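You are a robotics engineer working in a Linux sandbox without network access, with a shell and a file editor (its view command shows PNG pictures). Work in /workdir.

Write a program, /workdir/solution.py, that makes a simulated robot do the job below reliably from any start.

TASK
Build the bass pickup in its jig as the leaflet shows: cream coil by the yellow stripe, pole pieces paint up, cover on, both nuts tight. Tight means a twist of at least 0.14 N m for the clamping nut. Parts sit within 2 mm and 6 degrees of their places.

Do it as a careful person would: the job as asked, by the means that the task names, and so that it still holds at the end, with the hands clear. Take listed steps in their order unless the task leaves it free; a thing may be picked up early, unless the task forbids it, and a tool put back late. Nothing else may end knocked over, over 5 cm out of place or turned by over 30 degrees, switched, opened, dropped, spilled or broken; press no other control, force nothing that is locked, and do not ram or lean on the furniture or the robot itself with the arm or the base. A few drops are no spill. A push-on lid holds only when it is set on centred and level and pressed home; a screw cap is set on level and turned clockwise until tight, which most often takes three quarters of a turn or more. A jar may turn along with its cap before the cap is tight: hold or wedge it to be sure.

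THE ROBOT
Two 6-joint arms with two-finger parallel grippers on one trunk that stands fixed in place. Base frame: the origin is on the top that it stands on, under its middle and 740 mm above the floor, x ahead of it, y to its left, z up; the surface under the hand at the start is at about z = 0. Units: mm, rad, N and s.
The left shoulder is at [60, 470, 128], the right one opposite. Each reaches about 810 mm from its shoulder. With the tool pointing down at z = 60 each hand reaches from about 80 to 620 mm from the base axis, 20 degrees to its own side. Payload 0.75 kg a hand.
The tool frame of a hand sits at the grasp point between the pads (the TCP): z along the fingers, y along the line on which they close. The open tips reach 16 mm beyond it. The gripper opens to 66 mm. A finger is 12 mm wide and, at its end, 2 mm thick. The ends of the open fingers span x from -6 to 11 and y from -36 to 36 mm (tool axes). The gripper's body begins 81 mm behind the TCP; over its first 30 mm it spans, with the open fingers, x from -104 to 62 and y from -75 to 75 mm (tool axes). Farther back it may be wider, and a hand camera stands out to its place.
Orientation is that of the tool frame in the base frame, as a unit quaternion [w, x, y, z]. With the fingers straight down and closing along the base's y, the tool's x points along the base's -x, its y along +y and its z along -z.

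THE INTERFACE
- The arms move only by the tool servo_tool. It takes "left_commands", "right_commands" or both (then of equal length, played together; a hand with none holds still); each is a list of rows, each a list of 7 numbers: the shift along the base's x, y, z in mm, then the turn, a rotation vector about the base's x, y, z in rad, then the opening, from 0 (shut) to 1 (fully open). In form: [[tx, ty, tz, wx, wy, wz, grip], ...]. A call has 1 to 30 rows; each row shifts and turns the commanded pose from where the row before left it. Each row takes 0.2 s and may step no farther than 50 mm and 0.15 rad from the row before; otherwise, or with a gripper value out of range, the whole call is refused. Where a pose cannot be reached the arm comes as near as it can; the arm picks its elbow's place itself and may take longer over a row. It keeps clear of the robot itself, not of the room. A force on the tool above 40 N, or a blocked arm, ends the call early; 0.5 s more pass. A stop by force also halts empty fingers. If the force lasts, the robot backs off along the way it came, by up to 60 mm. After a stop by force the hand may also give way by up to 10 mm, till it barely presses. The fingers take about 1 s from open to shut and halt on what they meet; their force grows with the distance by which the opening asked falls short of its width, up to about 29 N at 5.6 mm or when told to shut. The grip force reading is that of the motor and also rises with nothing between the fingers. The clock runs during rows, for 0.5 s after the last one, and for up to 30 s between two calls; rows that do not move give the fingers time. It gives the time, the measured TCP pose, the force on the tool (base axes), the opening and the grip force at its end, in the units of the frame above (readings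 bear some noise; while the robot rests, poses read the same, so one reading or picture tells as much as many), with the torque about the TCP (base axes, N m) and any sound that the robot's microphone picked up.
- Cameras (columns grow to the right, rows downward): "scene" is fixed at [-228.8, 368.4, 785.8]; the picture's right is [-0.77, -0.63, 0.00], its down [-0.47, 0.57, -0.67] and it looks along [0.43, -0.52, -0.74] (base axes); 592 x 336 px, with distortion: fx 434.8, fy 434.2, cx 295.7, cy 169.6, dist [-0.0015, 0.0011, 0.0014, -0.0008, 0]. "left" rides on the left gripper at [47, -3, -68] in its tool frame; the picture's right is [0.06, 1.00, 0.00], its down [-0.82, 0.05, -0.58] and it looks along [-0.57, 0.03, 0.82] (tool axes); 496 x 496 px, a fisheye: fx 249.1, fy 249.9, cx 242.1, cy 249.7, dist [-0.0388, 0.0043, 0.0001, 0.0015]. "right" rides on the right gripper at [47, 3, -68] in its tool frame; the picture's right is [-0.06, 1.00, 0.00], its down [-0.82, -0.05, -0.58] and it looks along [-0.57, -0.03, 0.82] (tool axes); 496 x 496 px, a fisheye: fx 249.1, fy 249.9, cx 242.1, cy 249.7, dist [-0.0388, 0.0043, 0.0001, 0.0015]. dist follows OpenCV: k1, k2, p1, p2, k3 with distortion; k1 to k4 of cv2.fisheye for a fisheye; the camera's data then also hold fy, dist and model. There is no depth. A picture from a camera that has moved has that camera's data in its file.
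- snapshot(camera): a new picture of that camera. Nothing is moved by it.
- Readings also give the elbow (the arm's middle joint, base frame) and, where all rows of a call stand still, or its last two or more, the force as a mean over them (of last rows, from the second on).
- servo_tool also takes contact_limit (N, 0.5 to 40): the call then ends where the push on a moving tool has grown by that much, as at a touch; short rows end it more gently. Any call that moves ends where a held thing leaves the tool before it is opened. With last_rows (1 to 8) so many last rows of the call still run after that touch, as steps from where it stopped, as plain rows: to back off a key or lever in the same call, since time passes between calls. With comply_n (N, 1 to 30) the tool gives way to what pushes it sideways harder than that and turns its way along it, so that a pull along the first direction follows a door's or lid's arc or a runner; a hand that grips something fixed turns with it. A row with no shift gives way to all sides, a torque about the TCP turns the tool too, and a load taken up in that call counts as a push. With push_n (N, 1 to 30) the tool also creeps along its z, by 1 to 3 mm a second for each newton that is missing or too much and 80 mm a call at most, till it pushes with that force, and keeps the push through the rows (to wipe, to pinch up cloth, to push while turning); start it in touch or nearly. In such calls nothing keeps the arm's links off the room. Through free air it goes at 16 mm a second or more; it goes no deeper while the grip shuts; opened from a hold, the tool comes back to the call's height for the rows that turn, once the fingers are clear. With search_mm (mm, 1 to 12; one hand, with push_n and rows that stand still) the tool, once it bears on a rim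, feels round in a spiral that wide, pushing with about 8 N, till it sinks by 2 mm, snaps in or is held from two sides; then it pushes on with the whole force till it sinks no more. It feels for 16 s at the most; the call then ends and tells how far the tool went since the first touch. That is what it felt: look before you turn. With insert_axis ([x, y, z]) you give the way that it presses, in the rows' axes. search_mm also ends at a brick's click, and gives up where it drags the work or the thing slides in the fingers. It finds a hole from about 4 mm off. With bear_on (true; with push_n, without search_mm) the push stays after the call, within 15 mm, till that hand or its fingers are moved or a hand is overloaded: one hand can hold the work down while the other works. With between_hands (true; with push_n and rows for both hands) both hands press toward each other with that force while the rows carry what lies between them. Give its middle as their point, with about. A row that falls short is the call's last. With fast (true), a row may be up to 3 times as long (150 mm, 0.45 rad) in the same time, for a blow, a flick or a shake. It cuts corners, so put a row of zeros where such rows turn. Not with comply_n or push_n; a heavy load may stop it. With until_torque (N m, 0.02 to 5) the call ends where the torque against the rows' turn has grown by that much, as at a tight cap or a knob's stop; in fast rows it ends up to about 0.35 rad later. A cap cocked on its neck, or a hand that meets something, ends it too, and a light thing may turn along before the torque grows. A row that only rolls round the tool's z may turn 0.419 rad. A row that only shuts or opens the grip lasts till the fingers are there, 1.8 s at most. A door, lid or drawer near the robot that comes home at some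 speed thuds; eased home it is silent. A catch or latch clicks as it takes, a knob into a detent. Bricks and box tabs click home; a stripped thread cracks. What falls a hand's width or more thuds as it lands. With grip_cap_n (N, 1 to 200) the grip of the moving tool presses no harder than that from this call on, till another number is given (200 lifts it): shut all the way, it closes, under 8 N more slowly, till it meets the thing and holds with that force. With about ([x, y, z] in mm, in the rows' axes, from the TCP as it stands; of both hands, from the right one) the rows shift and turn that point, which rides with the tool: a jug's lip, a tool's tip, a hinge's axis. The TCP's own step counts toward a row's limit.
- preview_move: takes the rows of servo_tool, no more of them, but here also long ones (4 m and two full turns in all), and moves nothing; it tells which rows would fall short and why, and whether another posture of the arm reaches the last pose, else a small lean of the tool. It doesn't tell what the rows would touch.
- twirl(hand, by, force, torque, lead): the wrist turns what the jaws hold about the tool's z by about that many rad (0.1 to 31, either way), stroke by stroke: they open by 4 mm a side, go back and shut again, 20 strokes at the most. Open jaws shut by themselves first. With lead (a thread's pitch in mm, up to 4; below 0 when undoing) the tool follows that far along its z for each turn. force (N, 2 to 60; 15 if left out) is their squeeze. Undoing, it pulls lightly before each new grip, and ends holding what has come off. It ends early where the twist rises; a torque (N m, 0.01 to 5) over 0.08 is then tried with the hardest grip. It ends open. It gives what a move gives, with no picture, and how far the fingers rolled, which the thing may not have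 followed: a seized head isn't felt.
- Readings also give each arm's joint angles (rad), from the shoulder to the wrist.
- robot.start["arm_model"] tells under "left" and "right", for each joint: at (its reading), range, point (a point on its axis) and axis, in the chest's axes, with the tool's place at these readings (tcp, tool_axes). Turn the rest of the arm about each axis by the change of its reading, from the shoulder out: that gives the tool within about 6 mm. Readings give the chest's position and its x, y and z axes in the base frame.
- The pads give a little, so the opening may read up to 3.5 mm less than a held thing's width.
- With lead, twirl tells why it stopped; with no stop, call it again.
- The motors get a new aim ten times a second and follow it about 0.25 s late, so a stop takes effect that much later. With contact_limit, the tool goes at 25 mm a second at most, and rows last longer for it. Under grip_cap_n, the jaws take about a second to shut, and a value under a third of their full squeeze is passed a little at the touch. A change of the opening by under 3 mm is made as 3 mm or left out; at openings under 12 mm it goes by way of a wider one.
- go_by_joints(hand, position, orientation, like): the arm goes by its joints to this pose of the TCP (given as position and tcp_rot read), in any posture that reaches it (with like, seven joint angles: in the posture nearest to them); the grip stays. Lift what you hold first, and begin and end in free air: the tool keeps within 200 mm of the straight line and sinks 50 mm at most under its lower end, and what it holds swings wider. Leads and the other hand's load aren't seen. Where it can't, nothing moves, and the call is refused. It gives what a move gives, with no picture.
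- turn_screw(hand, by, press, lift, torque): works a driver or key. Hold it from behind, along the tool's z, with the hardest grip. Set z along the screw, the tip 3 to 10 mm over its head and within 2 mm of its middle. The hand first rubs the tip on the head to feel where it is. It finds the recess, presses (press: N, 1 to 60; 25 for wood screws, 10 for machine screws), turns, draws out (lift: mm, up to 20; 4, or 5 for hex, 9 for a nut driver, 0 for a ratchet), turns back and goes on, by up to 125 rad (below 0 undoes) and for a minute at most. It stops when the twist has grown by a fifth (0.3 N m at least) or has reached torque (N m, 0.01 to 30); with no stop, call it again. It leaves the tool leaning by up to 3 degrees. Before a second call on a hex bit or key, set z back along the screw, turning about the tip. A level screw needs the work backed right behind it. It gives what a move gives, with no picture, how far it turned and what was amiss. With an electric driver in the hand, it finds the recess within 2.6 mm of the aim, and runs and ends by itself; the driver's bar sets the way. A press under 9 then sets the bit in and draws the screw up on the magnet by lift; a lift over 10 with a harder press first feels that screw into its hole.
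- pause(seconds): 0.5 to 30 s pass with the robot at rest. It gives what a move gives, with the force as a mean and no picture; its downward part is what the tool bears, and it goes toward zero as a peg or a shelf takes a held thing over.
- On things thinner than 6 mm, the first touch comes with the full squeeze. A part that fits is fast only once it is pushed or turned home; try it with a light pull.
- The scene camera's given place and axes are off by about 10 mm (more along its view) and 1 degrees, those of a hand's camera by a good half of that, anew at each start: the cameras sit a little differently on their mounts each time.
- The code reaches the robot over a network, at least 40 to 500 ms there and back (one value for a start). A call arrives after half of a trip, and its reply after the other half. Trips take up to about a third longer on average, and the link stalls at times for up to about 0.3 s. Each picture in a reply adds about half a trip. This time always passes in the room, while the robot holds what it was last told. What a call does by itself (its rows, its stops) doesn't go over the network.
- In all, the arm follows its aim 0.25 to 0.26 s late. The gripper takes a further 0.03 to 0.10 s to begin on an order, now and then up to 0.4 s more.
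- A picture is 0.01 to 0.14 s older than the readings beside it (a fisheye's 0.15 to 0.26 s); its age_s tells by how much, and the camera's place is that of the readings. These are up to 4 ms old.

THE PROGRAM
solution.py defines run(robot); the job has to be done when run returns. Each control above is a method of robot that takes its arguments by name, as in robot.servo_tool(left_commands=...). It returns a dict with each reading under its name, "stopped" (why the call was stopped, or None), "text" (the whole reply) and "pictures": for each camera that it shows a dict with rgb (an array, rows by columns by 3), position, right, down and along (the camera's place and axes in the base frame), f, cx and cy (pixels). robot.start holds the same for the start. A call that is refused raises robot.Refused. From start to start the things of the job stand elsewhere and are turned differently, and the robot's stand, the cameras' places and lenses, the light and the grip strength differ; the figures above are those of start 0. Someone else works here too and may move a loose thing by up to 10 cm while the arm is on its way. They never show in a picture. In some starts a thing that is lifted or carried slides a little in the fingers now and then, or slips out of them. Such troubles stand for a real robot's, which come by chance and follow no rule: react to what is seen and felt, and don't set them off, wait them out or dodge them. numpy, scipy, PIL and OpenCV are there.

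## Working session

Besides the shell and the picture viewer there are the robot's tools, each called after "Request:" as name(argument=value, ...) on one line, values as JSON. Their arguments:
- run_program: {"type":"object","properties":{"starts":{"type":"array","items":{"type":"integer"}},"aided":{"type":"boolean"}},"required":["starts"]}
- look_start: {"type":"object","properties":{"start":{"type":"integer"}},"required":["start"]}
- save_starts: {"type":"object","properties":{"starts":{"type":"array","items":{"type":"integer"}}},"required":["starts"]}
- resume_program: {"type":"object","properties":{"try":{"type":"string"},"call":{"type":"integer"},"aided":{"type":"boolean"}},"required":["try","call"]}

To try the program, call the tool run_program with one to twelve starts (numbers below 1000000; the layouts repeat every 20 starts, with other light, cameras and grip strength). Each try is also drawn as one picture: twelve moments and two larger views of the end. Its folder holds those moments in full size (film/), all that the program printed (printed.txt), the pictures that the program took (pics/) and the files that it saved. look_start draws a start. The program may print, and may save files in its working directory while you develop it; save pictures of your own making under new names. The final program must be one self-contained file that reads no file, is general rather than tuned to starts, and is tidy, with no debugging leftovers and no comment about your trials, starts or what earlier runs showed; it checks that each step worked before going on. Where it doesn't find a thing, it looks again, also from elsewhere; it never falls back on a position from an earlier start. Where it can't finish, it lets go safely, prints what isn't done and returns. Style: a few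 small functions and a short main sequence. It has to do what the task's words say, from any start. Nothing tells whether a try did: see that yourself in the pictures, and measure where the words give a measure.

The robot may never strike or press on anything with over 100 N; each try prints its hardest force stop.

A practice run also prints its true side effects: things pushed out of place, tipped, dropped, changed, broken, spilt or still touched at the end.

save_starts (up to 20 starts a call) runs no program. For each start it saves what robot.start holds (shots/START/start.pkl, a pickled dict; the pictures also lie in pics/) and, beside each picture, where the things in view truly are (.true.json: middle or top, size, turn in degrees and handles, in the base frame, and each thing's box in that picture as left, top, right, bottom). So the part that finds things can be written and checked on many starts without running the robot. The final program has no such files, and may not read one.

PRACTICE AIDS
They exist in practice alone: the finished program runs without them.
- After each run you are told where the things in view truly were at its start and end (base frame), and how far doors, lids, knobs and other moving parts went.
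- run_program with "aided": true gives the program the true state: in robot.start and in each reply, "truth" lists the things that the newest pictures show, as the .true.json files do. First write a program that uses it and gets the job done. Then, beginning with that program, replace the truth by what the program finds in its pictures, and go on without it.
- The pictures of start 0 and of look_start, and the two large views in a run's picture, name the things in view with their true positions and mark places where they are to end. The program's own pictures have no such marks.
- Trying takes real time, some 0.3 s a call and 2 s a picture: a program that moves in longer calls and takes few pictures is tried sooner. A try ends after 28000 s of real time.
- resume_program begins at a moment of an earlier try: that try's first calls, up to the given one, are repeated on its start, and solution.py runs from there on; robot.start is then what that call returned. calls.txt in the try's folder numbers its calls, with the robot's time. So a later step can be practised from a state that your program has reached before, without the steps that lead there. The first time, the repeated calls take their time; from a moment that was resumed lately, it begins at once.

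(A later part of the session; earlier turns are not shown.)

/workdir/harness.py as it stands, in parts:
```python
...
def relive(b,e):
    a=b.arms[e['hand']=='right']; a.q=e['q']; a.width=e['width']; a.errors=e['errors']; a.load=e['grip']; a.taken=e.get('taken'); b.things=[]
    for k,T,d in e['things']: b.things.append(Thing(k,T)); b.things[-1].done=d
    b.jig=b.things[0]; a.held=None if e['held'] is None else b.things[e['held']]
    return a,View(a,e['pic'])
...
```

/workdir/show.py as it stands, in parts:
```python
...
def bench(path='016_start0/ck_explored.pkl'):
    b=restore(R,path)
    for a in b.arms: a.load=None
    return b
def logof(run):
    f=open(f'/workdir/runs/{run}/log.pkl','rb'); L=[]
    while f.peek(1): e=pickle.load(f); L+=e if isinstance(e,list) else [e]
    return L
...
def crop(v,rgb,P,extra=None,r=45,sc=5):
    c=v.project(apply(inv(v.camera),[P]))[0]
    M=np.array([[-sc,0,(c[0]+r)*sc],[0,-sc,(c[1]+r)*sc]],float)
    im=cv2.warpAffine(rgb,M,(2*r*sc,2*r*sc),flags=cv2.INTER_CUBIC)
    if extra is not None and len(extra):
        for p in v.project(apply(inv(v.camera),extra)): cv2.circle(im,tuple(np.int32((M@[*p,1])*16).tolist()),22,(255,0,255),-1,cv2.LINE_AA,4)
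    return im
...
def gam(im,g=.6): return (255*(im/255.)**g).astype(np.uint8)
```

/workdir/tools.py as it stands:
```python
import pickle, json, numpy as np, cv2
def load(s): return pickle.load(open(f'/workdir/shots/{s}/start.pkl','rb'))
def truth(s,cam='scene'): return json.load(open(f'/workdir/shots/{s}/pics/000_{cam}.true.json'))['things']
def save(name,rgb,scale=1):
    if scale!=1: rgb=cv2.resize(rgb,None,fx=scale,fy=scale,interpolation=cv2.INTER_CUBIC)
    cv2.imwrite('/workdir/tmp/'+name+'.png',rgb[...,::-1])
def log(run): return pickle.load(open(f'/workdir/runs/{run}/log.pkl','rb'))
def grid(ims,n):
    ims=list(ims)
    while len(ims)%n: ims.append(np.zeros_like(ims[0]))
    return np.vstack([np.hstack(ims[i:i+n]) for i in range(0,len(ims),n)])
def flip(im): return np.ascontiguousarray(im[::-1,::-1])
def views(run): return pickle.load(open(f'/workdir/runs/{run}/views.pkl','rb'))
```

View /workdir/tmp/s.png

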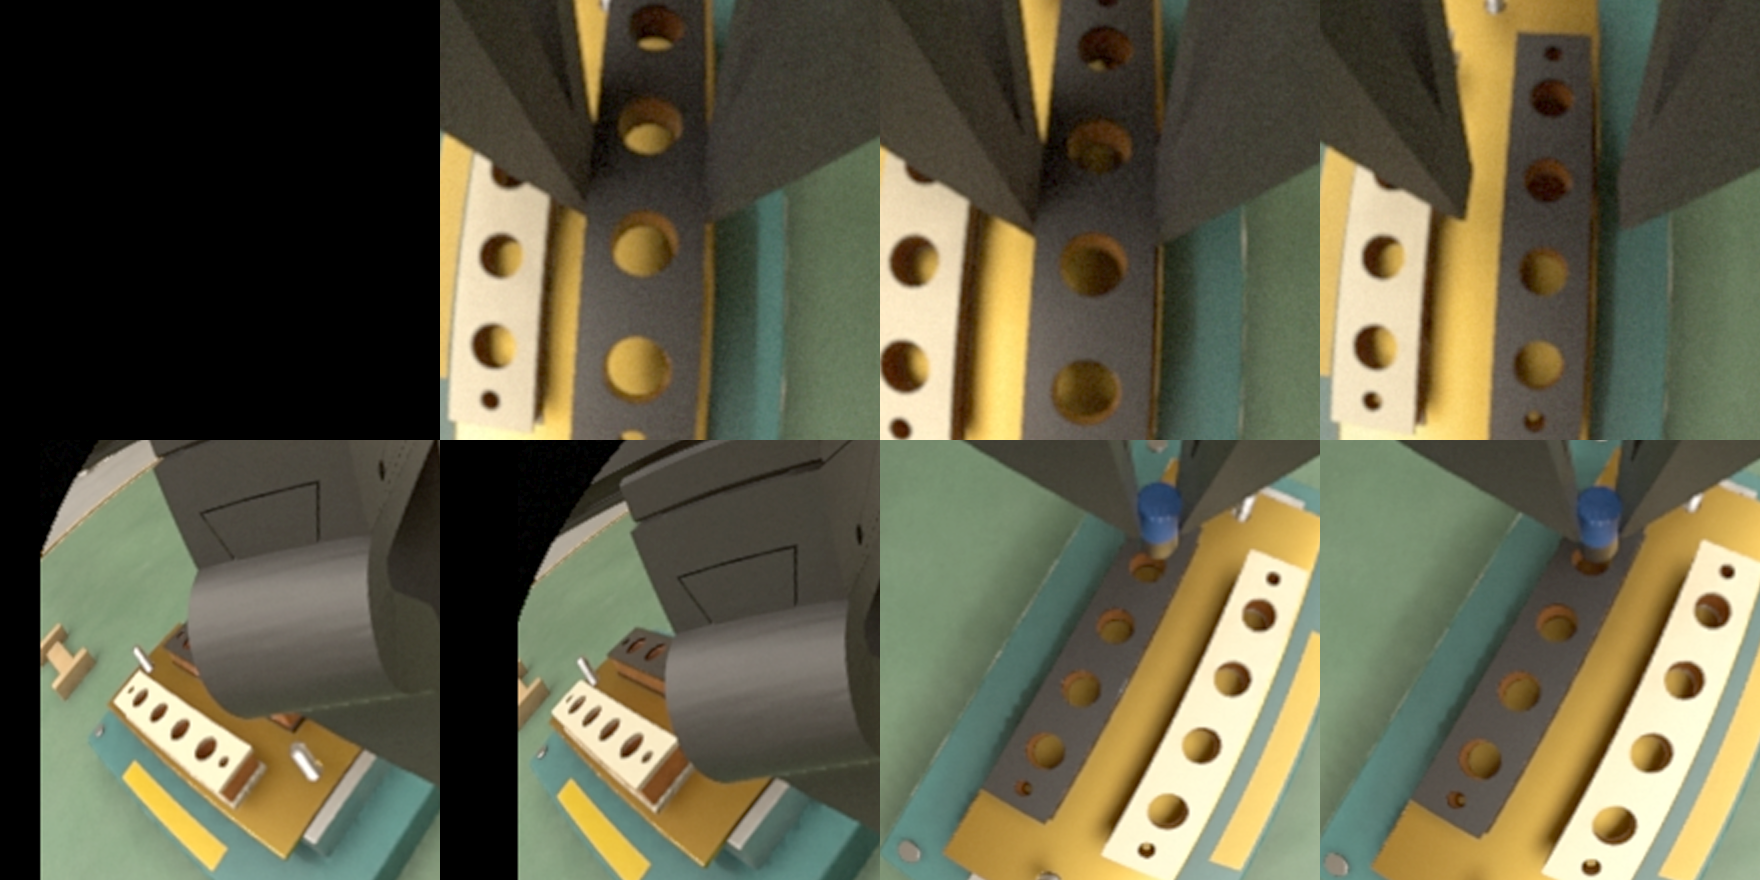

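```bash
cd /workdir && grep -v "round\|^ \[" runs/056_start44/log.txt | sed -n '/checkpoint s4/,/checkpoint s7/p' | cut -c1-230; cat > t.py <<'E'
from show import *
L=logof('056_start44'); b=bench('056_start44/ck_explored.pkl'); ims=[]
for i in (49,52,53,54,57,59,64,90):
    a,v=relive(b,L[i]); ims.append(gam(crop(v,L[i]['pic']['rgb'],np.array([335,-3,42.]),r=110,sc=2),.7))
save('s',grid(ims,4))
E
python t.py
```

```text
checkpoint s4 call 235
FETCH blue right 8.5 [ 212.99 -102.39    9.99] [-0.  0.  1.] to [331.37   6.19  30.  ] lean 10
[50] track blue 0.80 66 [ 0.5  0.5 -0.1  0.   0.  -0. ]
   filled 0.95
[51] track blue 0.95 79 [-0.   0.4 -0.   0.   0.   0. ]
   filled 0.94
[52] load blue 0.66 55 [ 0.3  0.   0.   0.  -0.   0. ]
jig  0.77 129 [ 0.8  0.3  0.1 -0.  -0.   0.2]
base black 0.97 75 [-0.3  0.7 -0.   0.  -0.  -0. ]
[53] load blue 0.77 64 [ 0.3  0.   0.  -0.  -0.   0. ]
jig  0.78 115 [1.3 0.2 0.2 0.1 0.1 0.3]
base black 0.98 64 [-0.7  0.7 -0.   0.  -0.  -0.1]
  lined up 7 [ 0.91 -0.49] 5.58
  dip [-0.44  0.57 -3.5 ] [-0.5 -2.9  2.4]
  lower 3.0 [-0.72 -0.33  1.26]
  lower -2.5 [-0.08  0.38  0.34]
[54] seated blue 0.94 34 [-1.5  0.5 -1.3 -0.  -0.1  0. ]
   off [1.53 0.55 1.33] jig 0.75 115 0.82
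checkpoint s5 call 268
FETCH blue right 17.2 [ 302.5  -253.08   10.02] [0. 0. 1.] to [331.7   25.19  30.  ] lean 10
[55] track blue 0.89 34 [-1.2 -0.4  0.1  0.   0.  -0. ]
   filled 0.81
[56] track blue 0.55 21 [-0.4  0.2  0.   0.   0.  -0. ]
   filled 0.74
[57] load blue 0.47 39 [ 0.1  0.   0.  -0.  -0.  -0. ]
jig  0.82 126 [ 0.1  0.2 -0.1 -0.1 -0.   0.1]
base black 0.94 59 [-0.6  0.7 -0.   0.  -0.   0. ]
[58] load blue 0.35 29 [ 0.1  0.   0.  -0.  -0.  -0. ]
jig  0.82 112 [ 0.7  0.1 -0.1 -0.  -0.   0. ]
base black 0.92 48 [-0.7  0.6  0.  -0.  -0.   0.1]
  lined up 1 [-0.02  0.23] 1.77
  dip [-1.03 -1.92 -3.59] [0.9 2.7 7.7]
  lower 2.9 [0.53 1.45 6.64]
[59] load blue 0.45 37 [-0.2  0.   0.  -0.   0.   0. ]
jig  0.89 137 [ 0.   0.2 -0.1 -0.1 -0.  -0. ]
base black 0.22 13 [ 0.   0.5 -0.  -0.   0.  -0.2]
[60] load blue 0.37 31 [ 0.4  0.   0.  -0.  -0.   0. ]
jig  0.79 110 [ 0.4  0.2 -0.1 -0.1 -0.   0.2]
base black 0.30 16 [-0.5  0.8 -0.  -0.  -0.  -0. ]
  lined up 2 [-0.13 -0.07] 3.17
  dip [-0.65 -0.81 -4.98] [-3.2 -5.7  1.9]
  lower 1.5 [0.26 0.33 1.51]
  lower -2.5 [-0.26 -1.01 -3.61]
[61] seated blue 0.47 17 [-0.4  0.2 -1.1 -0.  -0.  -0. ]
   off [0.42 0.22 1.08] jig 0.84 128 0.39
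[62] seated blue 0.44 16 [-0.2 -1.4 -1.8  0.1 -0.   0. ]
   off [0.28 1.44 1.8 ] jig 0.88 210 0.67
[63] seated blue 0.53 17 [-0.  -0.3 -4.4  0.  -0.   0. ]
   off [0.02 0.32 4.45] jig 0.8 164 0.74
checkpoint s6 call 314
FETCH red right 5.4 [ 159.96 -256.31    9.97] [-0. -0.  1.] to [297.72 -31.23  30.  ] lean 0
[64] track red 0.94 78 [-1.8 -1.6  0.  -0.  -0.  -0. ]
   filled 0.95
[65] track red 0.91 77 [ 0.  -0.5 -0.  -0.  -0.  -0. ]
   filled 0.93
[66] load red 0.55 47 [ 0.  0. -0. -0. -0.  0.]
jig  0.98 212 [-0.1 -0.4 -0.1  0.   0.   0. ]
base cream 1.00 131 [-0.1 -0.2  0.  -0.  -0.   0.2]
[67] load red 0.62 53 [ 0.1  0.  -0.  -0.  -0.   0. ]
jig  0.99 193 [-0.  -0.1 -0.1 -0.   0.  -0. ]
base cream 0.98 117 [-0.2 -0.2  0.   0.  -0.   0. ]
  lined up 7 [0.78 0.52] 3.66
  dip [ 0.04 -0.5  -5.92] [-3.3 -5.5  0.9]
  lower 0.6 [-0.17 -0.01  0.96]
  lower -2.5 [0.37 0.5  0.76]
[68] seated red 0.84 32 [-0.   0.1  0.6 -0.  -0.  -0. ]
   off [0.02 0.12 0.6 ] jig 0.99 198 0.84
checkpoint s7 call 350
```

View /workdir/tmp/s.png

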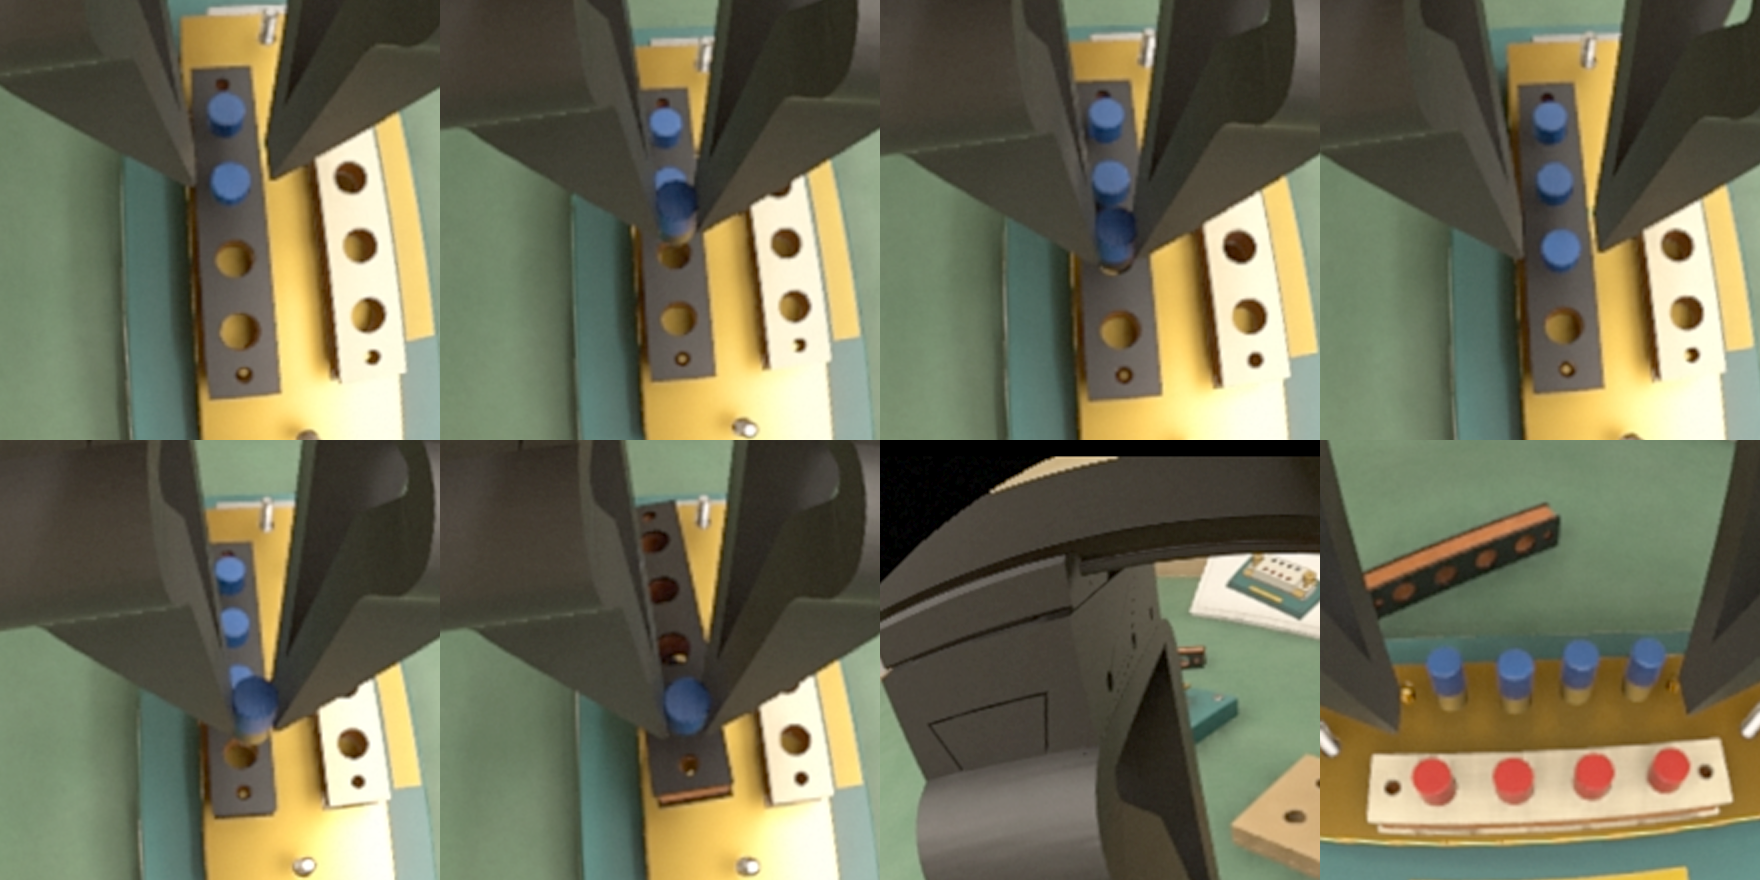

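```bash
cd /workdir && wc -l src/*.py && cat src/h_handling.py
```

```text
   70 src/a_geometry.py
   11 src/a_log.py
  201 src/b_arm.py
  175 src/c_shapes.py
  114 src/d_vision.py
  368 src/e_finding.py
  183 src/f_bench.py
  118 src/g_plans.py
  434 src/h_handling.py
   65 src/i_main.py
 1739 total


# -------------------------------------------------------- taking and putting

# How far a thing's pose may be off (mm, rad; in its own frame) in the fingers, and once built in.
IN_HAND = {"flat": [0.3, 4, 4, 0.1, 0.003, 0.004], "pole": [3, 0.03, 0.05, 0.002, 0.004, 0.001], "nut": [3, 0.03, 1.5, 0.002, 0.02, 0.001]}
SHOULDER, WRIST = np.eye(6)[1], np.array([0, 0, 0, 1, 1, 0])
DIP, SUNK, BLOCKED = 4.0, -2.5, -0.7  # how far a part is led past its entry; the heights read when it is in, and when on the rim
HEAD = 21.7  # the width of a nut's head in the fingers
THREAD_TOP, TURNING_HEIGHT = 38.0, 69.5  # where a nut's foot meets the thread; where the fingertips just clear the cover
SNUG, TIGHT = 0.15, 0.22  # twists (N m): the one asked for, and that one with the wrist's own friction on top
NIP, LOOSE = 1.0, 25  # a hard stroke, and a turn that leaves a nut well short of the cover (rad)
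SEATED = [[0.7, 0.7, 3, 0.03, 0.03, 0.02], [0.5, 0.5, 3, 0.004, 0.004, 0.001]]
JIG_PLAY, BUILT_IN = [5, 5, 0.7, 0.004, 0.004, 0.03], [1, 1, 0.1, 0.002, 0.002, 0.02]


def refit(bench, view, thing, start, play, reaches=(8, 5, 3, 2, 2)):
    """Fit a thing near start, in the base frame, minding what else stands in the view."""
    to_camera, held = inv(view.camera), view.arm.held
    if held is not None:
        held.pose = view.tool @ view.arm.load
    others = [(other.shape, to_camera @ other.pose) for other in bench.things
              if not thing.same(other) and np.linalg.norm(other.middle - thing.middle) < 130]
    fit = view.fit(thing.shape, to_camera @ start, play, reaches, others)
    return fit._replace(pose=view.camera @ fit.pose)


def track(bench, arm, thing):
    """Make sure that a loose thing still is where it was, and correct its pose."""
    view = bench.look(arm)
    masks = colour_masks(view)

    def filled(fit):
        return (overlap(view, masks, thing.kind, fit.pose) or 0) if thing.name in ROUND else fit.count / len(thing.shape.points)

    starts = [shift(x, y) @ thing.pose for x, y in ((0, 0), (4, 0), (-4, 0), (0, 4), (0, -4))]
    fits = [refit(bench, view, thing, start, play_of(thing.name, start)) for start in starts]
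    fit = max(fits, key=lambda fit: fit.score + filled(fit))
    log("track", thing.kind, fit, thing.pose)
    log("   filled", filled(fit))
    if fit.score + filled(fit) < (1.2 if thing.upright and thing.name != "pole" else 1):
        raise Trouble(f"the {thing.name} is no longer where it was")
    thing.pose = fit.pose


def take(bench, thing, plan):
    """Grip a loose thing as planned."""
    arm, thing.pose = plan.arm, plan.source
    bench.use(arm)
    others = [other for other in bench.things if other is not thing]
    arm.opening = max((opening_for(thing, plan.grip, spare) for spare in SPARE),
                      key=lambda opening: min(bench.margins(thing.pose @ plan.grip, opening, others)[1:].min(), 1.5))
    bench.travel(arm, bench.above(arm, thing.pose @ plan.grip))
    arm.send([], rest=2)
    track(bench, arm, thing)
    tips = apply(thing.pose @ plan.grip, finger_slices(arm.opening, 1, 2)[0])[:, 2].min()
    arm.settle(shift(z=thing.top + 4 - tips) @ thing.pose @ plan.grip, within=1, tries=3)
    track(bench, arm, thing)
    if arm.settle(thing.pose @ plan.grip, within=0.5, tries=4) > 2.5 + GIVE.get(thing.name, 0):
        raise Trouble(f"the fingers did not get down round the {thing.name}")
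    arm.set_jaws(0)
    if abs(arm.width + 1.3 - span(thing, plan.grip)) > 2:
        raise Trouble(f"the fingers missed the {thing.name}")
    arm.held, arm.load = thing, squared(inv(arm.tool) @ thing.pose, inv(plan.grip))
    arm.taken, arm.source = arm.load, thing.pose


def squared(load, planned):
    """A pose in the tool frame, centred and lined up as the pads do it."""
    step = between(planned, load) * [1, 0, 1, 0, 1, 0]
    return shift(*step[:3]) @ pose(motion(step)[:3, :3] @ planned[:3, :3], planned[:3, 3])


def holding(arm):
    return arm.held is not None and arm.width > span(arm.held, inv(arm.taken)) - 4.5


def measure_load(view):
    """Measure how the thing lies in the fingers, where it may have slid. Gives whether that is clear enough to go on."""
    arm, usable = view.arm, view.usable
    thing = arm.held
    if not holding(arm):
        raise Trouble(f"the {thing.name} slipped out of the fingers")
    view.usable = view.rim if thing.name == "pole" else usable
    slides, tilts = (0,) if thing.name == "pole" else (0, 4, 8), (0,) if thing.name in ROUND else (0, -5, 5)
    starts = [inv(arm.mount()) @ arm.taken @ shift(z=-slide) @ turn(X, tilt) for slide in slides for tilt in tilts]
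    fit = max((view.fit(thing.shape, start, IN_HAND.get(thing.name, IN_HAND["flat"])) for start in starts), key=lambda fit: fit.score)
    view.usable, clear = usable, fit.score > {"pole": 0.3, "nut": 0.55}.get(thing.name, 0.4)
    log("load", thing.kind, fit, inv(arm.mount()) @ arm.taken)
    arm.load = arm.mount() @ fit.pose if clear else arm.taken
    return clear or thing.name == "pole"


def look_with_load(bench, arm):
    view = bench.look(arm)
    if not measure_load(view):
        raise Trouble(f"the {arm.held.name} has shifted in the fingers")
    return view


def let_go(bench, arm):
    """Open the fingers a little and rise clear."""
    if arm.held is not None:
        arm.held.pose = arm.tool @ arm.load
    arm.held = None
    arm.set_jaws(min(max(arm.width + 1 + LET_GO, 16), FULL_OPENING))
    if abs(arm.tool[2, 1]) > 0.3:
        arm.move(arm.tool @ shift(z=-20))
    arm.move(bench.above(arm, arm.tool), rest=4)


def lower(arm, T, floor):
    """Sink toward T in short steps, till the tool is at most floor above it or is held up. Gives its height over T."""
    aim = height = (arm.tool - T)[2, 3]
    while aim > floor and height - aim < 3.5:
        aim = max(aim - 5.5, floor)
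        arm.move(shift(z=aim) @ T, rest=3)
        height = (arm.tool - T)[2, 3]
        log("  lower", round(aim, 1), (arm.tool - T)[:3, 3])
    return height


def put_down(bench, arm, target):
    """Set the held thing on the table."""
    bench.travel(arm, bench.above(arm, target @ inv(arm.load)))
    arm.send([], rest=2)
    measure_load(bench.look(arm))
    arm.settle(shift(z=5) @ target @ inv(arm.load), within=1, tries=3)
    lower(arm, target @ inv(arm.load), -4)
    arm.send([arm.q + arm.leads(arm.q).mean(0)])
    thing = arm.held
    let_go(bench, arm)
    thing.pose = shift(*(thing.pose - target)[:2, 3]) @ target


def drag(bench, thing):
    """Draw a thing that the fingers can't get round into the open, pressing on its top with their shut tips."""
    arm, others = bench.nearest(thing.middle), [other for other in bench.things if other is not thing]
    points = apply(thing.pose, np.vstack([thing.shape.points, thing.shape.corners]))

    def room(way):
        gaps = [shape.distance(apply(inv(place), points + share * way)).min() for share in (0.3, 0.6, 1)
                for shape, place in bench.bodies + [(other.shape, other.pose) for other in others]]
        return np.minimum(gaps, 30).sum() + min(bench.ground.room(points + way).min(), 100)

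    way = max(35 * circle(16), key=room)
    thick = thing.shape.size[2] if thing.upright else thing.shape.size[0]
    top = apply(thing.pose, thick * Z) if thing.upright else [*apply(thing.pose, 0.8 * thing.shape.size * Z)[:2], thing.top]
    way[2] = np.clip(level(others, top + way) + thick - top[2], -10, 0)
    poses = [shift(*top) @ turn(Z, angle) @ turn(Y, lean) @ fingertips() for lean in (0, 20, -20) for angle in range(0, 360, 45)]
    T = max(poses, key=lambda T: min((arm.posture(P) is not None) * min(bench.margins(P, 0, others)[1:].min(), 3)
                                     for P in (T, shift(*way) @ T)))
    if bench.margins(T, 0, others)[1:].min() < 0.4:
        raise Trouble(f"the {thing.name} lies where the hand can't get at it")
    bench.use(arm)
    arm.opening = 0
    bench.travel(arm, bench.above(arm, T))
    arm.settle(shift(z=5) @ T, within=1, tries=3)
    for share in (0, 0.33, 0.67, 1):
        arm.move(shift(*share * way - DIP * Z) @ T)
    arm.move(bench.above(arm, arm.tool))


def swung(arm, q, z):
    """The posture q with the shoulder alone turned to put the tool at the height z."""
    return q + SHOULDER * (z - arm.true_pose(q)[2, 3]) / arm.chain(q)[1][2, 1]


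def line_up(arm, T):
    """Hover so that the shoulder's arc, the arm's steadiest move, leads down through T."""
    hover = arm.true_pose(swung(arm, arm.nearby(T), T[2, 3] + 3.5))
    for count in range(8):
        miss = (arm.true_pose(swung(arm, arm.q, T[2, 3])) - T)[:2, 3]
        if np.linalg.norm(miss) < 0.25 + 0.05 * count and abs((arm.tool - hover)[2, 3]) < 2:
            break
        arm.settle(hover, within=0, tries=1)
    log("  lined up", count, miss, (arm.tool - T)[2, 3])


def dip(arm, T, stirs):
    """Swing down a little past T, where a part meets its opening, and stir it there till it sinks. Gives its height over T."""
    leads = arm.leads(arm.q)
    command = swung(arm, arm.q, T[2, 3] - DIP) + np.where(SHOULDER, leads[1], leads.mean(0))
    arm.send([command], rest=3)
    log("  dip", (arm.tool - T)[:3, 3], np.array(arm.reply[arm.hand + "_ft_force"]))
    sideways = np.linalg.pinv(arm.chain(arm.q)[1][:2] * WRIST)
    for radius in 1.5 + 0.7 * np.arange(stirs):
        if (arm.tool - T)[2, 3] < SUNK:
            break
        arm.send([command + sideways @ (radius * way[:2]) for way in circle(9)], rest=2)
        log("  stir", radius, (arm.tool - T)[:3, 3], np.array(arm.reply[arm.hand + "_ft_force"]))
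    return (arm.tool - T)[2, 3]


def wind(arm, angle, height=None, **options):
    """Roll the wrist alone, clockwise, the shoulder bearing down toward a height if one is given. Gives why it stopped, or None."""
    leads = arm.leads(arm.q)
    command = arm.q + leads.mean(0) if height is None else swung(arm, arm.q, height) + np.where(SHOULDER, leads[1], leads.mean(0))
    return arm.send([command + arm.clockwise * part for part in np.linspace(0, angle, int(abs(angle) / 0.135) + 2)[1:]], **options)


def roll_span(bench, arm):
    """The least and the greatest roll that the wrist reaches from here with the gripper clear of the surroundings."""
    ends = []
    for way in BOTH:
        q, step = arm.q, 0.2 * way * arm.clockwise
        while way * (q @ arm.clockwise) < 2.6 and bench.margins(arm.true_pose(q + step), arm.opening)[1:].min() > 1:
            q = q + step
        ends.append(q @ arm.clockwise)
    return ends


def twist(arm):
    return arm.reply[arm.hand + "_ft_torque"][2]


def grip_head(arm, axis, roll, offset=0):
    """Open the fingers, roll the wrist to this angle and grip the nut's head afresh, its axis at offset along the tool's x."""
    def upright():
        return shift(*axis) @ turn(Z, heading(-arm.tool[:3, 0])) @ DOWN @ shift(-offset)

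    for offset in offset + np.array([0, 1.5, 3]):
        arm.set_jaws(HEAD + 10)
        arm.settle(upright(), within=3, tries=2)
        wind(arm, roll - arm.roll)
        arm.settle(upright(), within=0.8, tries=3)
        arm.set_jaws(0)
        if abs(arm.width - HEAD) < 2.5:
            return
        log("  regrip", arm.width, arm.tool[:3, 3] - axis)
    raise Trouble("the nut is not on its stud")


def nip_up(arm):
    """Turn on in small steps past a whole flat of the head, so that the nut takes all the twist that the pads can give.

    Gives the greatest twist read (N m)."""
    start, leads, twists = arm.tool @ shift(PAD_MIDDLE), arm.leads(arm.q).mean(0), [0]
    for angle in np.linspace(0, np.degrees(NIP), 9)[1:]:
        if arm.send([arm.nearby(start @ turn(Z, angle) @ shift(-PAD_MIDDLE)) + leads]):
            break
        twists.append(twist(arm))
        drift = (arm.tool @ shift(PAD_MIDDLE) - start)[:3, 3]
        log("    ", twists[-1], drift, arm.width)
        if twists[-1] > 2 * SNUG or np.linalg.norm(drift) > 3.5 or arm.tool[2, 3] < TURNING_HEIGHT - 2.5:
            break
    log("  nip", np.array(twists), arm.tool[:3, 3], arm.width)
    return max(twists)


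def run_down(bench, arm, stud, most, raised=0):
    """Turn a nut down its stud, stroke by stroke, by about so many rad. Gives whether it met resistance before that."""
    (first, last), turned, stopped = roll_span(bench, arm), 0, False
    if last - first < NIP:
        raise Trouble("there is no room for turning the nut")
    while turned < most and not stopped:
        grip_head(arm, [*stud[:2], TURNING_HEIGHT + raised * (turned < 14)], first)
        while arm.roll < last - 0.2 and not stopped:
            stopped = wind(arm, min(last - arm.roll, 1.6), TURNING_HEIGHT, until_torque=0.08) or twist(arm) > SNUG
        turned += arm.roll - first
        log("  stroke", round(turned, 1), arm.tool[:3, 3], twist(arm), arm.width, bool(stopped), arm.reply[arm.hand + "_ft_force"])
    return bool(stopped)


def tighten(bench, step):
    """Turn a nut on till it is tight."""
    (arm, stud), peaks = bench.studs[step.seat[1, 3]], [0]
    bench.use(arm)
    arm.opening = HEAD + 10
    poses = [shift(*stud[:2], TURNING_HEIGHT) @ turn(Z, angle) @ DOWN for angle in range(0, 360, 30)]
    T = max(poses, key=lambda T: (arm.posture(T) is not None, bench.margins(T, arm.opening)[1:].min()))
    bench.travel(arm, bench.above(arm, T))
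    arm.settle(T, within=1, tries=3)
    last = roll_span(bench, arm)[1]
    while len(peaks) < 12 and (peaks[-1] >= SNUG or run_down(bench, arm, stud, 45)):
        grip_head(arm, [*stud[:2], TURNING_HEIGHT + 0.7], min(arm.roll, last - NIP), PAD_MIDDLE)
        peaks.append(nip_up(arm))
        if sum(peak >= TIGHT for peak in peaks) >= 2 or min(peaks[-5:]) >= SNUG:
            return let_go(bench, arm)
    raise Trouble("the nut does not get tight")


# ------------------------------------------------------------------ building

Step = collections.namedtuple("Step", "kind seat base entry")


def make_steps():
    """The leaflet's steps: the part, its seat in the jig, what carries it, and how high above its seat it first meets that."""
    deck = BLOCK_TOP + PLATE_TOP
    sides = {"cream": -COIL_X, "black": COIL_X}
    return ([Step("plate", shift(z=BLOCK_TOP), ["jig"], STUD_TOP - BLOCK_TOP)]
            + [Step(coil, shift(x, 0, deck), ["plate"], 7) for coil, x in sides.items()]
            + [Step(paint, shift(sides[coil], y, deck), [coil], COIL_TOP) for paint, coil in (("blue", "black"), ("red", "cream"))
               for y in HOLE_YS]
            + [Step("cover", shift(z=deck), ["jig", "cream", "black"], STUD_TOP - deck)]
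            + [Step("nut", shift(0, end * STUD_Y, THREAD_TOP), ["jig"], STUD_TOP - THREAD_TOP) for end in BOTH])


def sight_seat(bench, view, step):
    """How the seat, as this view shows it, lies off the place where it is expected: a list of one, or of none."""
    fit = refit(bench, view, bench.jig, bench.jig.pose, JIG_PLAY)
    log("jig", "", fit, bench.jig.pose)
    if fit.count < 15 or fit.score < 0.6:
        return []
    drift, offsets = fit.pose @ inv(bench.jig.pose), []
    for thing in bench.things:
        if thing is bench.jig and "jig" in step.base:
            offsets.append(between(thing.pose @ step.seat, drift @ thing.pose @ step.seat))
        elif thing.done and thing.kind in step.base:
            fit = refit(bench, view, thing, drift @ thing.pose, BUILT_IN, (4, 3, 2, 2))
            log("base", thing.kind, fit, drift @ thing.pose)
            carried = (fit.pose if fit.score > 0.55 and fit.count > 25 else drift @ thing.pose) @ inv(thing.pose)
            offsets.append(between(bench.jig.pose @ step.seat, carried @ bench.jig.pose @ step.seat))
    return [np.mean(offsets, 0)]


def aim(bench, arm, step, target):
    """Bring the held part right over its seat. Gives the tool pose at which it is seated."""
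    wide, offsets = arm.width > 40, []
    for sides in ((82, 68, 50), (-82, -68, -50)) if wide else ((0,),):
        poses = [bench.above(arm, target @ shift(side) @ inv(arm.load)) for side in sides]
        for T in [T for T in poses if not wide or arm.posture(T) is not None and bench.margins(T, arm.width).min() > 1][:1]:
            bench.travel(arm, T)
            arm.send([], rest=2)
            offsets += sight_seat(bench, look_with_load(bench, arm), step)
    seat = displaced(target, np.mean(offsets or [np.zeros(6)], 0))
    bench.travel(arm, bench.above(arm, seat @ inv(arm.load)))
    arm.settle(shift(z=step.entry + 4) @ seat @ inv(arm.load), within=0.6, tries=2)
    view = look_with_load(bench, arm)
    offsets = offsets if wide else sight_seat(bench, view, step) or offsets
    if not offsets:
        raise Trouble("the jig can't be made out")
    return displaced(target, np.mean(offsets, 0)) @ inv(arm.load)


def insert(bench, arm, step, target):
    """Lower the held part into its seat. Gives where its foot has got to.

    Where it is held up on the rim, the height of that touch tells how far it sticks out, which corrects the next aim."""
    for stirs in (1, 2, 3, 4):
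        T = aim(bench, arm, step, target)
        line_up(arm, shift(z=step.entry) @ T)
        height = dip(arm, shift(z=step.entry) @ T, stirs)
        if height < SUNK:
            T[:2, 3] = arm.tool[:2, 3]
            if lower(arm, T, -2.5) < 3.5:
                return apply(T @ arm.load, np.zeros(3))
        else:
            arm.taken = arm.load @ shift(z=BLOCKED - height)
        arm.move(bench.above(arm, arm.tool))
    raise Trouble(f"the {arm.held.name} would not go into its seat")


def choose(bench, step):
    """The part that serves a step best, and its next move."""
    parts = [thing for thing in bench.things if thing.kind == step.kind and not thing.done]
    for group in ([part for part in parts if part.upright], parts):
        plans = [(part, next_move(bench, part, bench.jig.pose @ step.seat)) for part in group]
        part, plan = min(plans, key=lambda option: option[1].cost, default=(None, NO_MOVE))
        if plan.arm is not None:
            break
    if part is None:
        raise Trouble(f"no {step.kind} part is in sight")
    return part, plan


def fetch(bench, step):
    """Get a part for this step into a hand, the right way up. Gives the move that seats it."""
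    for _ in range(5):
        part, plan = choose(bench, step)
        if not part.upright or plan.arm is None or bench.jig.covers(part.middle, 0):
            bench.inspect(part.middle, 25)
            part, plan = choose(bench, step)
        if plan.arm is None:
            log("DRAG", step.kind, part.middle, part.pose[:3, 2])
            drag(bench, part)
            bench.inspect(part.middle, 80)
            continue
        log("FETCH", step.kind, plan.arm.hand, round(plan.cost, 1), part.middle, part.pose[:3, 2], "to", plan.target[:3, 3], "lean", round(np.degrees(np.arccos(-(plan.source @ plan.grip)[2, 2]))))
        take(bench, part, plan)
        if bench.jig.covers(plan.target[:3, 3], 0):
            return plan
        put_down(bench, plan.arm, plan.target)
    raise Trouble(f"the {step.kind} part could not be brought into a good position")


def sits(bench, arm, part):
    """Whether the hand's camera shows a part at its pose in the jig."""
    view = bench.look(arm)
    jig = refit(bench, view, bench.jig, bench.jig.pose, JIG_PLAY)
    seat = jig.pose @ inv(bench.jig.pose) @ part.pose
    fit = refit(bench, view, part, seat, SEATED[part.name in ROUND], (5, 3, 2, 2))
    off = np.abs(apply(fit.pose, part.shape.corners) - apply(seat, part.shape.corners)).max(0)
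    log("seated", part.kind, fit, seat)
    log("   off", off, "jig", jig.score, jig.count, overlap(view, colour_masks(view), part.kind, fit.pose) if part.name in ROUND else "")
    if part.name in ROUND:
        return fit.score > 0.5 and (off < [2.5, 2.5, 6]).all() and (overlap(view, colour_masks(view), part.kind, fit.pose) or 0) > 0.5
    return fit.score > 0.65 and (off < [2, 2, 2.8]).all()


def seat_taken(bench, arm, part):
    """Whether a part sits at its pose in the jig, as seen from above and from several sides."""
    bench.use(arm)
    arm.opening = opening_for(part, turn(Z, 90))
    poses = [bench.above(arm, shift(*part.middle) @ turn(Z, angle) @ DOWN) for angle in (0, 60, -60, 120, -120)]
    for T in [T for T in poses if bench.safe(arm, T)][:3]:
        bench.travel(arm, T)
        arm.send([], rest=3)
        if sits(bench, arm, part):
            return True
    return False


def build(bench, step):
    """Put one part into its seat, unless it has got there in a try before. Nuts are left loose."""
    part = Thing(step.kind, bench.jig.pose @ step.seat)
    arm, foot = bench.nearest(part.middle), part.pose[:3, 3]
    if not (bench.mishaps and seat_taken(bench, arm, part)):
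        plan = fetch(bench, step)
        arm, carried = plan.arm, plan.arm.held
        foot = insert(bench, arm, step, plan.target)
        if part.name == "nut":
            arm.held, carried.pose = None, part.pose
            run_down(bench, arm, foot, LOOSE, raised=2)
            part.pose = shift(z=-3) @ part.pose
        let_go(bench, arm)
        bench.things.remove(carried)
        if not (sits(bench, arm, part) or seat_taken(bench, arm, part)):
            raise Trouble(f"the {part.name} does not sit in its place")
    bench.things = [thing for thing in bench.things if not part.same(thing)] + [part]
    part.done = True
    if part.name == "nut":
        bench.studs[step.seat[1, 3]] = arm, foot
```

```bash
cd /workdir && cat src/i_main.py src/f_bench.py
```

```text
def unload(bench, arm):
    """Rise clear, and set down what the hand still holds the way it lay before."""
    if not holding(arm):
        bench.things = [thing for thing in bench.things if thing is not arm.held]
        arm.held = None
        return let_go(bench, arm)
    thing, corners = arm.held, apply(arm.source, arm.held.shape.corners)
    rest = shift(*-corners.mean(0)[:2], -corners[:, 2].min()) @ arm.source
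    places = [T for spot in free_spots(bench, thing, arm.tool[:3, 3])[:10] for T in spun(thing, spot @ rest, range(0, 360, 45))]
    place = easiest(bench, arm, thing, places, inv(arm.taken))[1]
    put_down(bench, arm, arm.source if place is None or thing.name == "plate" else place)


def recover(bench, step, slant):
    """After a mishap: empty the hand and look round the spot; everywhere, if the part is missing or mishaps go on."""
    bench.mishaps.append(bench.working.tool)
    unload(bench, bench.working)
    bench.inspect(bench.working.tool[:3, 3], 130)
    if len(bench.mishaps) > 3 or sum(thing.kind == step.kind for thing in bench.things) < COUNTS.get(step.kind, 1):
        bench.search(slant)


def persist(bench, action, step):
    """Do a step, trying anew after each mishap. Gives whether it got done."""
    bench.mishaps = []
    for slant in (None, 0, 40, -40, 80, -80, 20, -20):
        try:
            if slant is not None:
                recover(bench, step, slant)
            action(bench, step)
            return True
        except Trouble as trouble:
            print(f"Mishap at '{action.__name__} {step.kind}':", trouble)
            log("TROUBLE", trouble)
    return False


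def withdraw(bench):
    """Let go of whatever is held and take both hands away from the work."""
    for action in (lambda: holding(bench.working) and unload(bench, bench.working), lambda: let_go(bench, bench.working),
                   lambda: bench.park(bench.working)):
        try:
            action()
        except Trouble as trouble:
            print("While withdrawing:", trouble)


def run(robot):
    bench, steps = Bench(robot), make_steps()
    jobs = [(build, step) for step in steps] + [(tighten, step) for step in steps[:-3:-1]]
    undone = list(range(len(jobs)))
    try:
        bench.explore()
        for index, (action, step) in enumerate(jobs):
            if persist(bench, action, step):
                undone.remove(index)
            elif action is build:
                break
    except Trouble as trouble:
        print("Could not begin:", trouble)
    withdraw(bench)
    if undone:
        print("Not done:", ", ".join(f"{jobs[index][0].__name__} {jobs[index][1].kind}" for index in undone))


# ------------------------------------------------------- the bench as a whole

SURVEY = [(200, 380, 190, 0), (160, 230, 190, -100), (170, 230, 190, 170), (190, 230, 190, 0), (190, 60, 190, 0)]
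FAR_SURVEY = [(330, 130, 170, 20), (350, 300, 170, -20)]
HUBS = [(200, 220), (100, 220), (0, 220), (240, 300)]  # roomy places for rolling the wrist
JIG_VIEWS = [(30, 110, 0, 0), (60, 110, -90, 0), (20, 110, -45, 15), (20, 110, 80, -15), (30, 120, 20, -20)]


class Bench:
    """Both arms and what is known of the things on the table."""

    def __init__(self, robot):
        self.robot, self.arms = robot, [Arm(robot, hand) for hand in ("left", "right")]
        self.bodies, self.ground, self.things, self.jig = robot_bodies(self.arms), Ground(), [], None
        self.working, self.mishaps = self.arms[0], []  # the arm in use; tool poses at which this step went wrong
        self.studs = {}  # for each stud's y in the jig: the arm that put its nut on, and where that arm found it

    def look(self, arm):
        return View(arm, self.robot.snapshot(camera=arm.hand)["pictures"][arm.hand])

    def margins(self, T, width, things=()):
        """The gripper's distance at T from the table and each obstacle, in units of the least that feels safe."""
        points = gripper_points(width)
        safe, points = 2 + 0.1 * (16 - points[:, 2]), apply(T, points)
        near = [(thing.shape, thing.pose) for thing in things if np.linalg.norm(thing.pose[:3, 3] - T[:3, 3]) < 300]
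        gaps = [points[:, 2], self.ground.room(points)] + [shape.distance(apply(inv(place), points))
                                                           for shape, place in self.bodies + near]
        return (np.array(gaps) / safe).min(1)

    def lowest(self, arm, T):
        """The height of the lowest point of the gripper and its load."""
        load = [] if arm.held is None else [apply(arm.load, arm.held.shape.corners)]
        return apply(T, np.vstack([gripper_points(arm.opening)] + load))[:, 2].min()

    def above(self, arm, T, extra=0):
        """T, raised till the gripper and its load pass over everything on the table."""
        floor = max([STUD_TOP] + [thing.top for thing in self.things if thing is not arm.held]) + 14 + extra
        return shift(z=max(floor - self.lowest(arm, T), 0)) @ T

    def routes(self, arm, goal):
        """Ways to the goal posture as lists of postures: up, across and down, the low and direct ones first."""
        for extra in (0, 25, 60):
            over = [arm.solve(self.above(arm, arm.true_pose(q), extra), q) for q in (arm.q, goal)]
            if any(q is None for q in over):
                continue
            yield [*over, goal]
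            for x, y in HUBS:
                hub = arm.posture(shift(x, arm.side * y, max(arm.true_pose(q)[2, 3] for q in over)) @ DOWN)
                if hub is not None:
                    yield [over[0], *(np.where(arm.clockwise, q, hub) for q in over), over[1], goal]

    def travel(self, arm, T):
        """Take the tool, and what it holds, to T by a way that keeps clear of everything."""
        goal, best = arm.posture(T), (0.3, None)
        for route in self.routes(arm, goal) if goal is not None else ():
            legs = [arm.line(a, b) for a, b in zip([arm.q] + route, route)]
            if any(leg is None for leg in legs):
                continue
            across = [arm.true_pose(q) for leg in legs[1:-1] for q in leg][:-1]
            room = min([min(self.margins(P, arm.opening)[1:].min(), 4 - (self.above(arm, P) - P)[2, 3] / 2) for P in across], default=4)
            best = max(best, (room, legs), key=lambda option: option[0])
            if room > 2:
                break
        if best[1] is None:
            raise Trouble("no clear way leads to a pose")
        for leg in best[1]:
            if np.abs(leg[-1] - arm.q).max() > 0.012 and arm.follow(leg, rest=1):
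                raise Trouble("the arm met something on its way")

    def park(self, arm):
        self.travel(arm, shift(230, arm.side * 400, 220) @ DOWN)

    def use(self, arm):
        """Get the other arm out of this one's way."""
        self.working, other = arm, self.arms[1 - self.arms.index(arm)]
        if other.side * other.tool[1, 3] < 380 or other.tool[2, 3] < 190:
            self.park(other)

    def nearest(self, point):
        return min(self.arms, key=lambda arm: np.linalg.norm(point - arm.points[0]))

    def safe(self, arm, T):
        return self.margins(T, arm.opening, self.things).min() > 1.5 and arm.posture(T) is not None

    def views(self, arm, poses):
        """Pictures from as many of the tool poses as can be reached safely."""
        self.use(arm)
        views = []
        for T in poses:
            if self.safe(arm, T):
                self.travel(arm, T)
                arm.send([], rest=3)
                views.append(self.look(arm))
        return views

    def survey(self, arm, stations, twist=0):
        return self.views(arm, [shift(x, arm.side * y, z) @ turn(Z, arm.side * angle + twist) @ DOWN for x, y, z, angle in stations])

    def take_stock(self, views, middle=np.zeros(3), radius=np.inf):
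        """Replace what is known of the loose things round a point with what these views show."""
        def away(thing):
            return np.linalg.norm((thing.middle - middle)[:2])

        masks = {view: colour_masks(view) for view in views}
        self.things = [thing for thing in self.things if thing.done or away(thing) > radius]
        for kind in ("rack", "plate", "cover", "cream", "black"):
            if not any(thing.kind == kind for thing in self.things):
                self.things += spot_flat(views, masks, kind, self.ground, self.things)
        flat = [thing for thing in self.things if thing.name not in ROUND]
        self.ground.add(views, masks, flat)
        for kind in COUNTS:
            known = [thing.pose for thing in self.things if thing.kind == kind]
            self.things += [thing for thing in spot_small(views, masks, kind, self.ground, flat, known) if away(thing) < radius + 80]
        for thing in self.things:
            thing.done |= thing.name == "rack"

    def inspect(self, point, radius):
        """Look at a place from all sides, as close by as is safe, and take stock there."""
        arm = self.nearest(point)
        arm.opening, poses = FULL_OPENING, []
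        for angle in (-80, 0, 80, 160):
            options = []
            for share in (0, 0.2, 0.4, 0.6):
                x, y = point[:2] + share * ([230, arm.side * 230] - point[:2])
                away = [x, y] - arm.points[0, :2]
                options.append(shift(x, y, 75 + 0.4 * radius + 60 * share) @ turn(Z, heading(away)) @ shift(-10)
                               @ turn(Y, -np.clip((np.linalg.norm(away) - 480) / 4, 0, 30)) @ turn(Z, angle) @ DOWN)
            poses += [T for T in options if self.safe(arm, T)][:1]
        self.take_stock(self.views(arm, poses), point, radius)

    def search(self, twist):
        """Look over the whole table again."""
        self.take_stock([view for arm in self.arms for view in self.survey(arm, SURVEY + FAR_SURVEY, twist)])

    def explore(self):
        """Find the jig, calibrate both arms on it and take stock of the parts."""
        for arm in self.arms:
            arm.anchor()
            arm.move(shift(230, *arm.tool[1:3, 3]) @ DOWN)
        views, sights = [], []
        for arm in self.arms:
            own = self.survey(arm, SURVEY)
            sights.append(max((sight_fingers(view) for view in own[-3:]), key=lambda sight: sight.fit.count))
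            arm.errors[7:] = between(np.eye(4), inv(arm.nominal_mount @ sights[-1].fit.pose))
            for twist in (None, 40, -40):
                own += [] if twist is None else self.survey(arm, SURVEY, twist)
                seen = self.sight_jig(own)
                if seen:
                    break
            else:
                raise Trouble("the jig is nowhere to be seen")
            best = max(seen, key=lambda sight: sight.fit.count)
            self.jig = Thing("jig", levelled(best.view.camera @ best.fit.pose, 0))
            x, y = self.jig.pose[:2, 3]
            close = self.views(arm, [shift(x, y + arm.side * side, z) @ turn(Z, arm.side * angle) @ turn(Y, -lean) @ DOWN
                                     for side, z, angle, lean in JIG_VIEWS])
            sights += seen + self.sight_jig(close)
            views += own + close
        calibrate(self.arms, self.jig, sights)
        for view in views:
            view.update()
        self.ground.add(views, {view: colour_masks(view) for view in views}, [self.jig])
        views += [view for arm in self.arms[::-1] for view in self.survey(arm, FAR_SURVEY)]
        for view in views:
            mask = colour_masks(view)["any"]
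            sights += [Sight(view, name, view.fit(SHAPES[name], sight.fit.pose, FREE, (2,))) for name in ("rack", "plate", "cover")
                       for sight in sight_flat(view, name, mask, [8, 8, 3, 0.02, 0.02, 0.2]) if sight.fit.score > 0.82]
        calibrate(self.arms, self.jig, sights)
        for view in views:
            view.update()
        self.jig.done, self.things = True, [self.jig]
        self.take_stock(views)
        for plate in [thing for thing in self.things if thing.name == "plate"]:
            self.things.append(Thing("stand", levelled(plate.pose, 0)))
            self.things[-1].done = True

    @staticmethod
    def sight_jig(views):
        for view in views:
            view.update()
        return [sight for view in views for sight in sight_flat(view, "jig", colour_masks(view)["teal"], FREE)]
```

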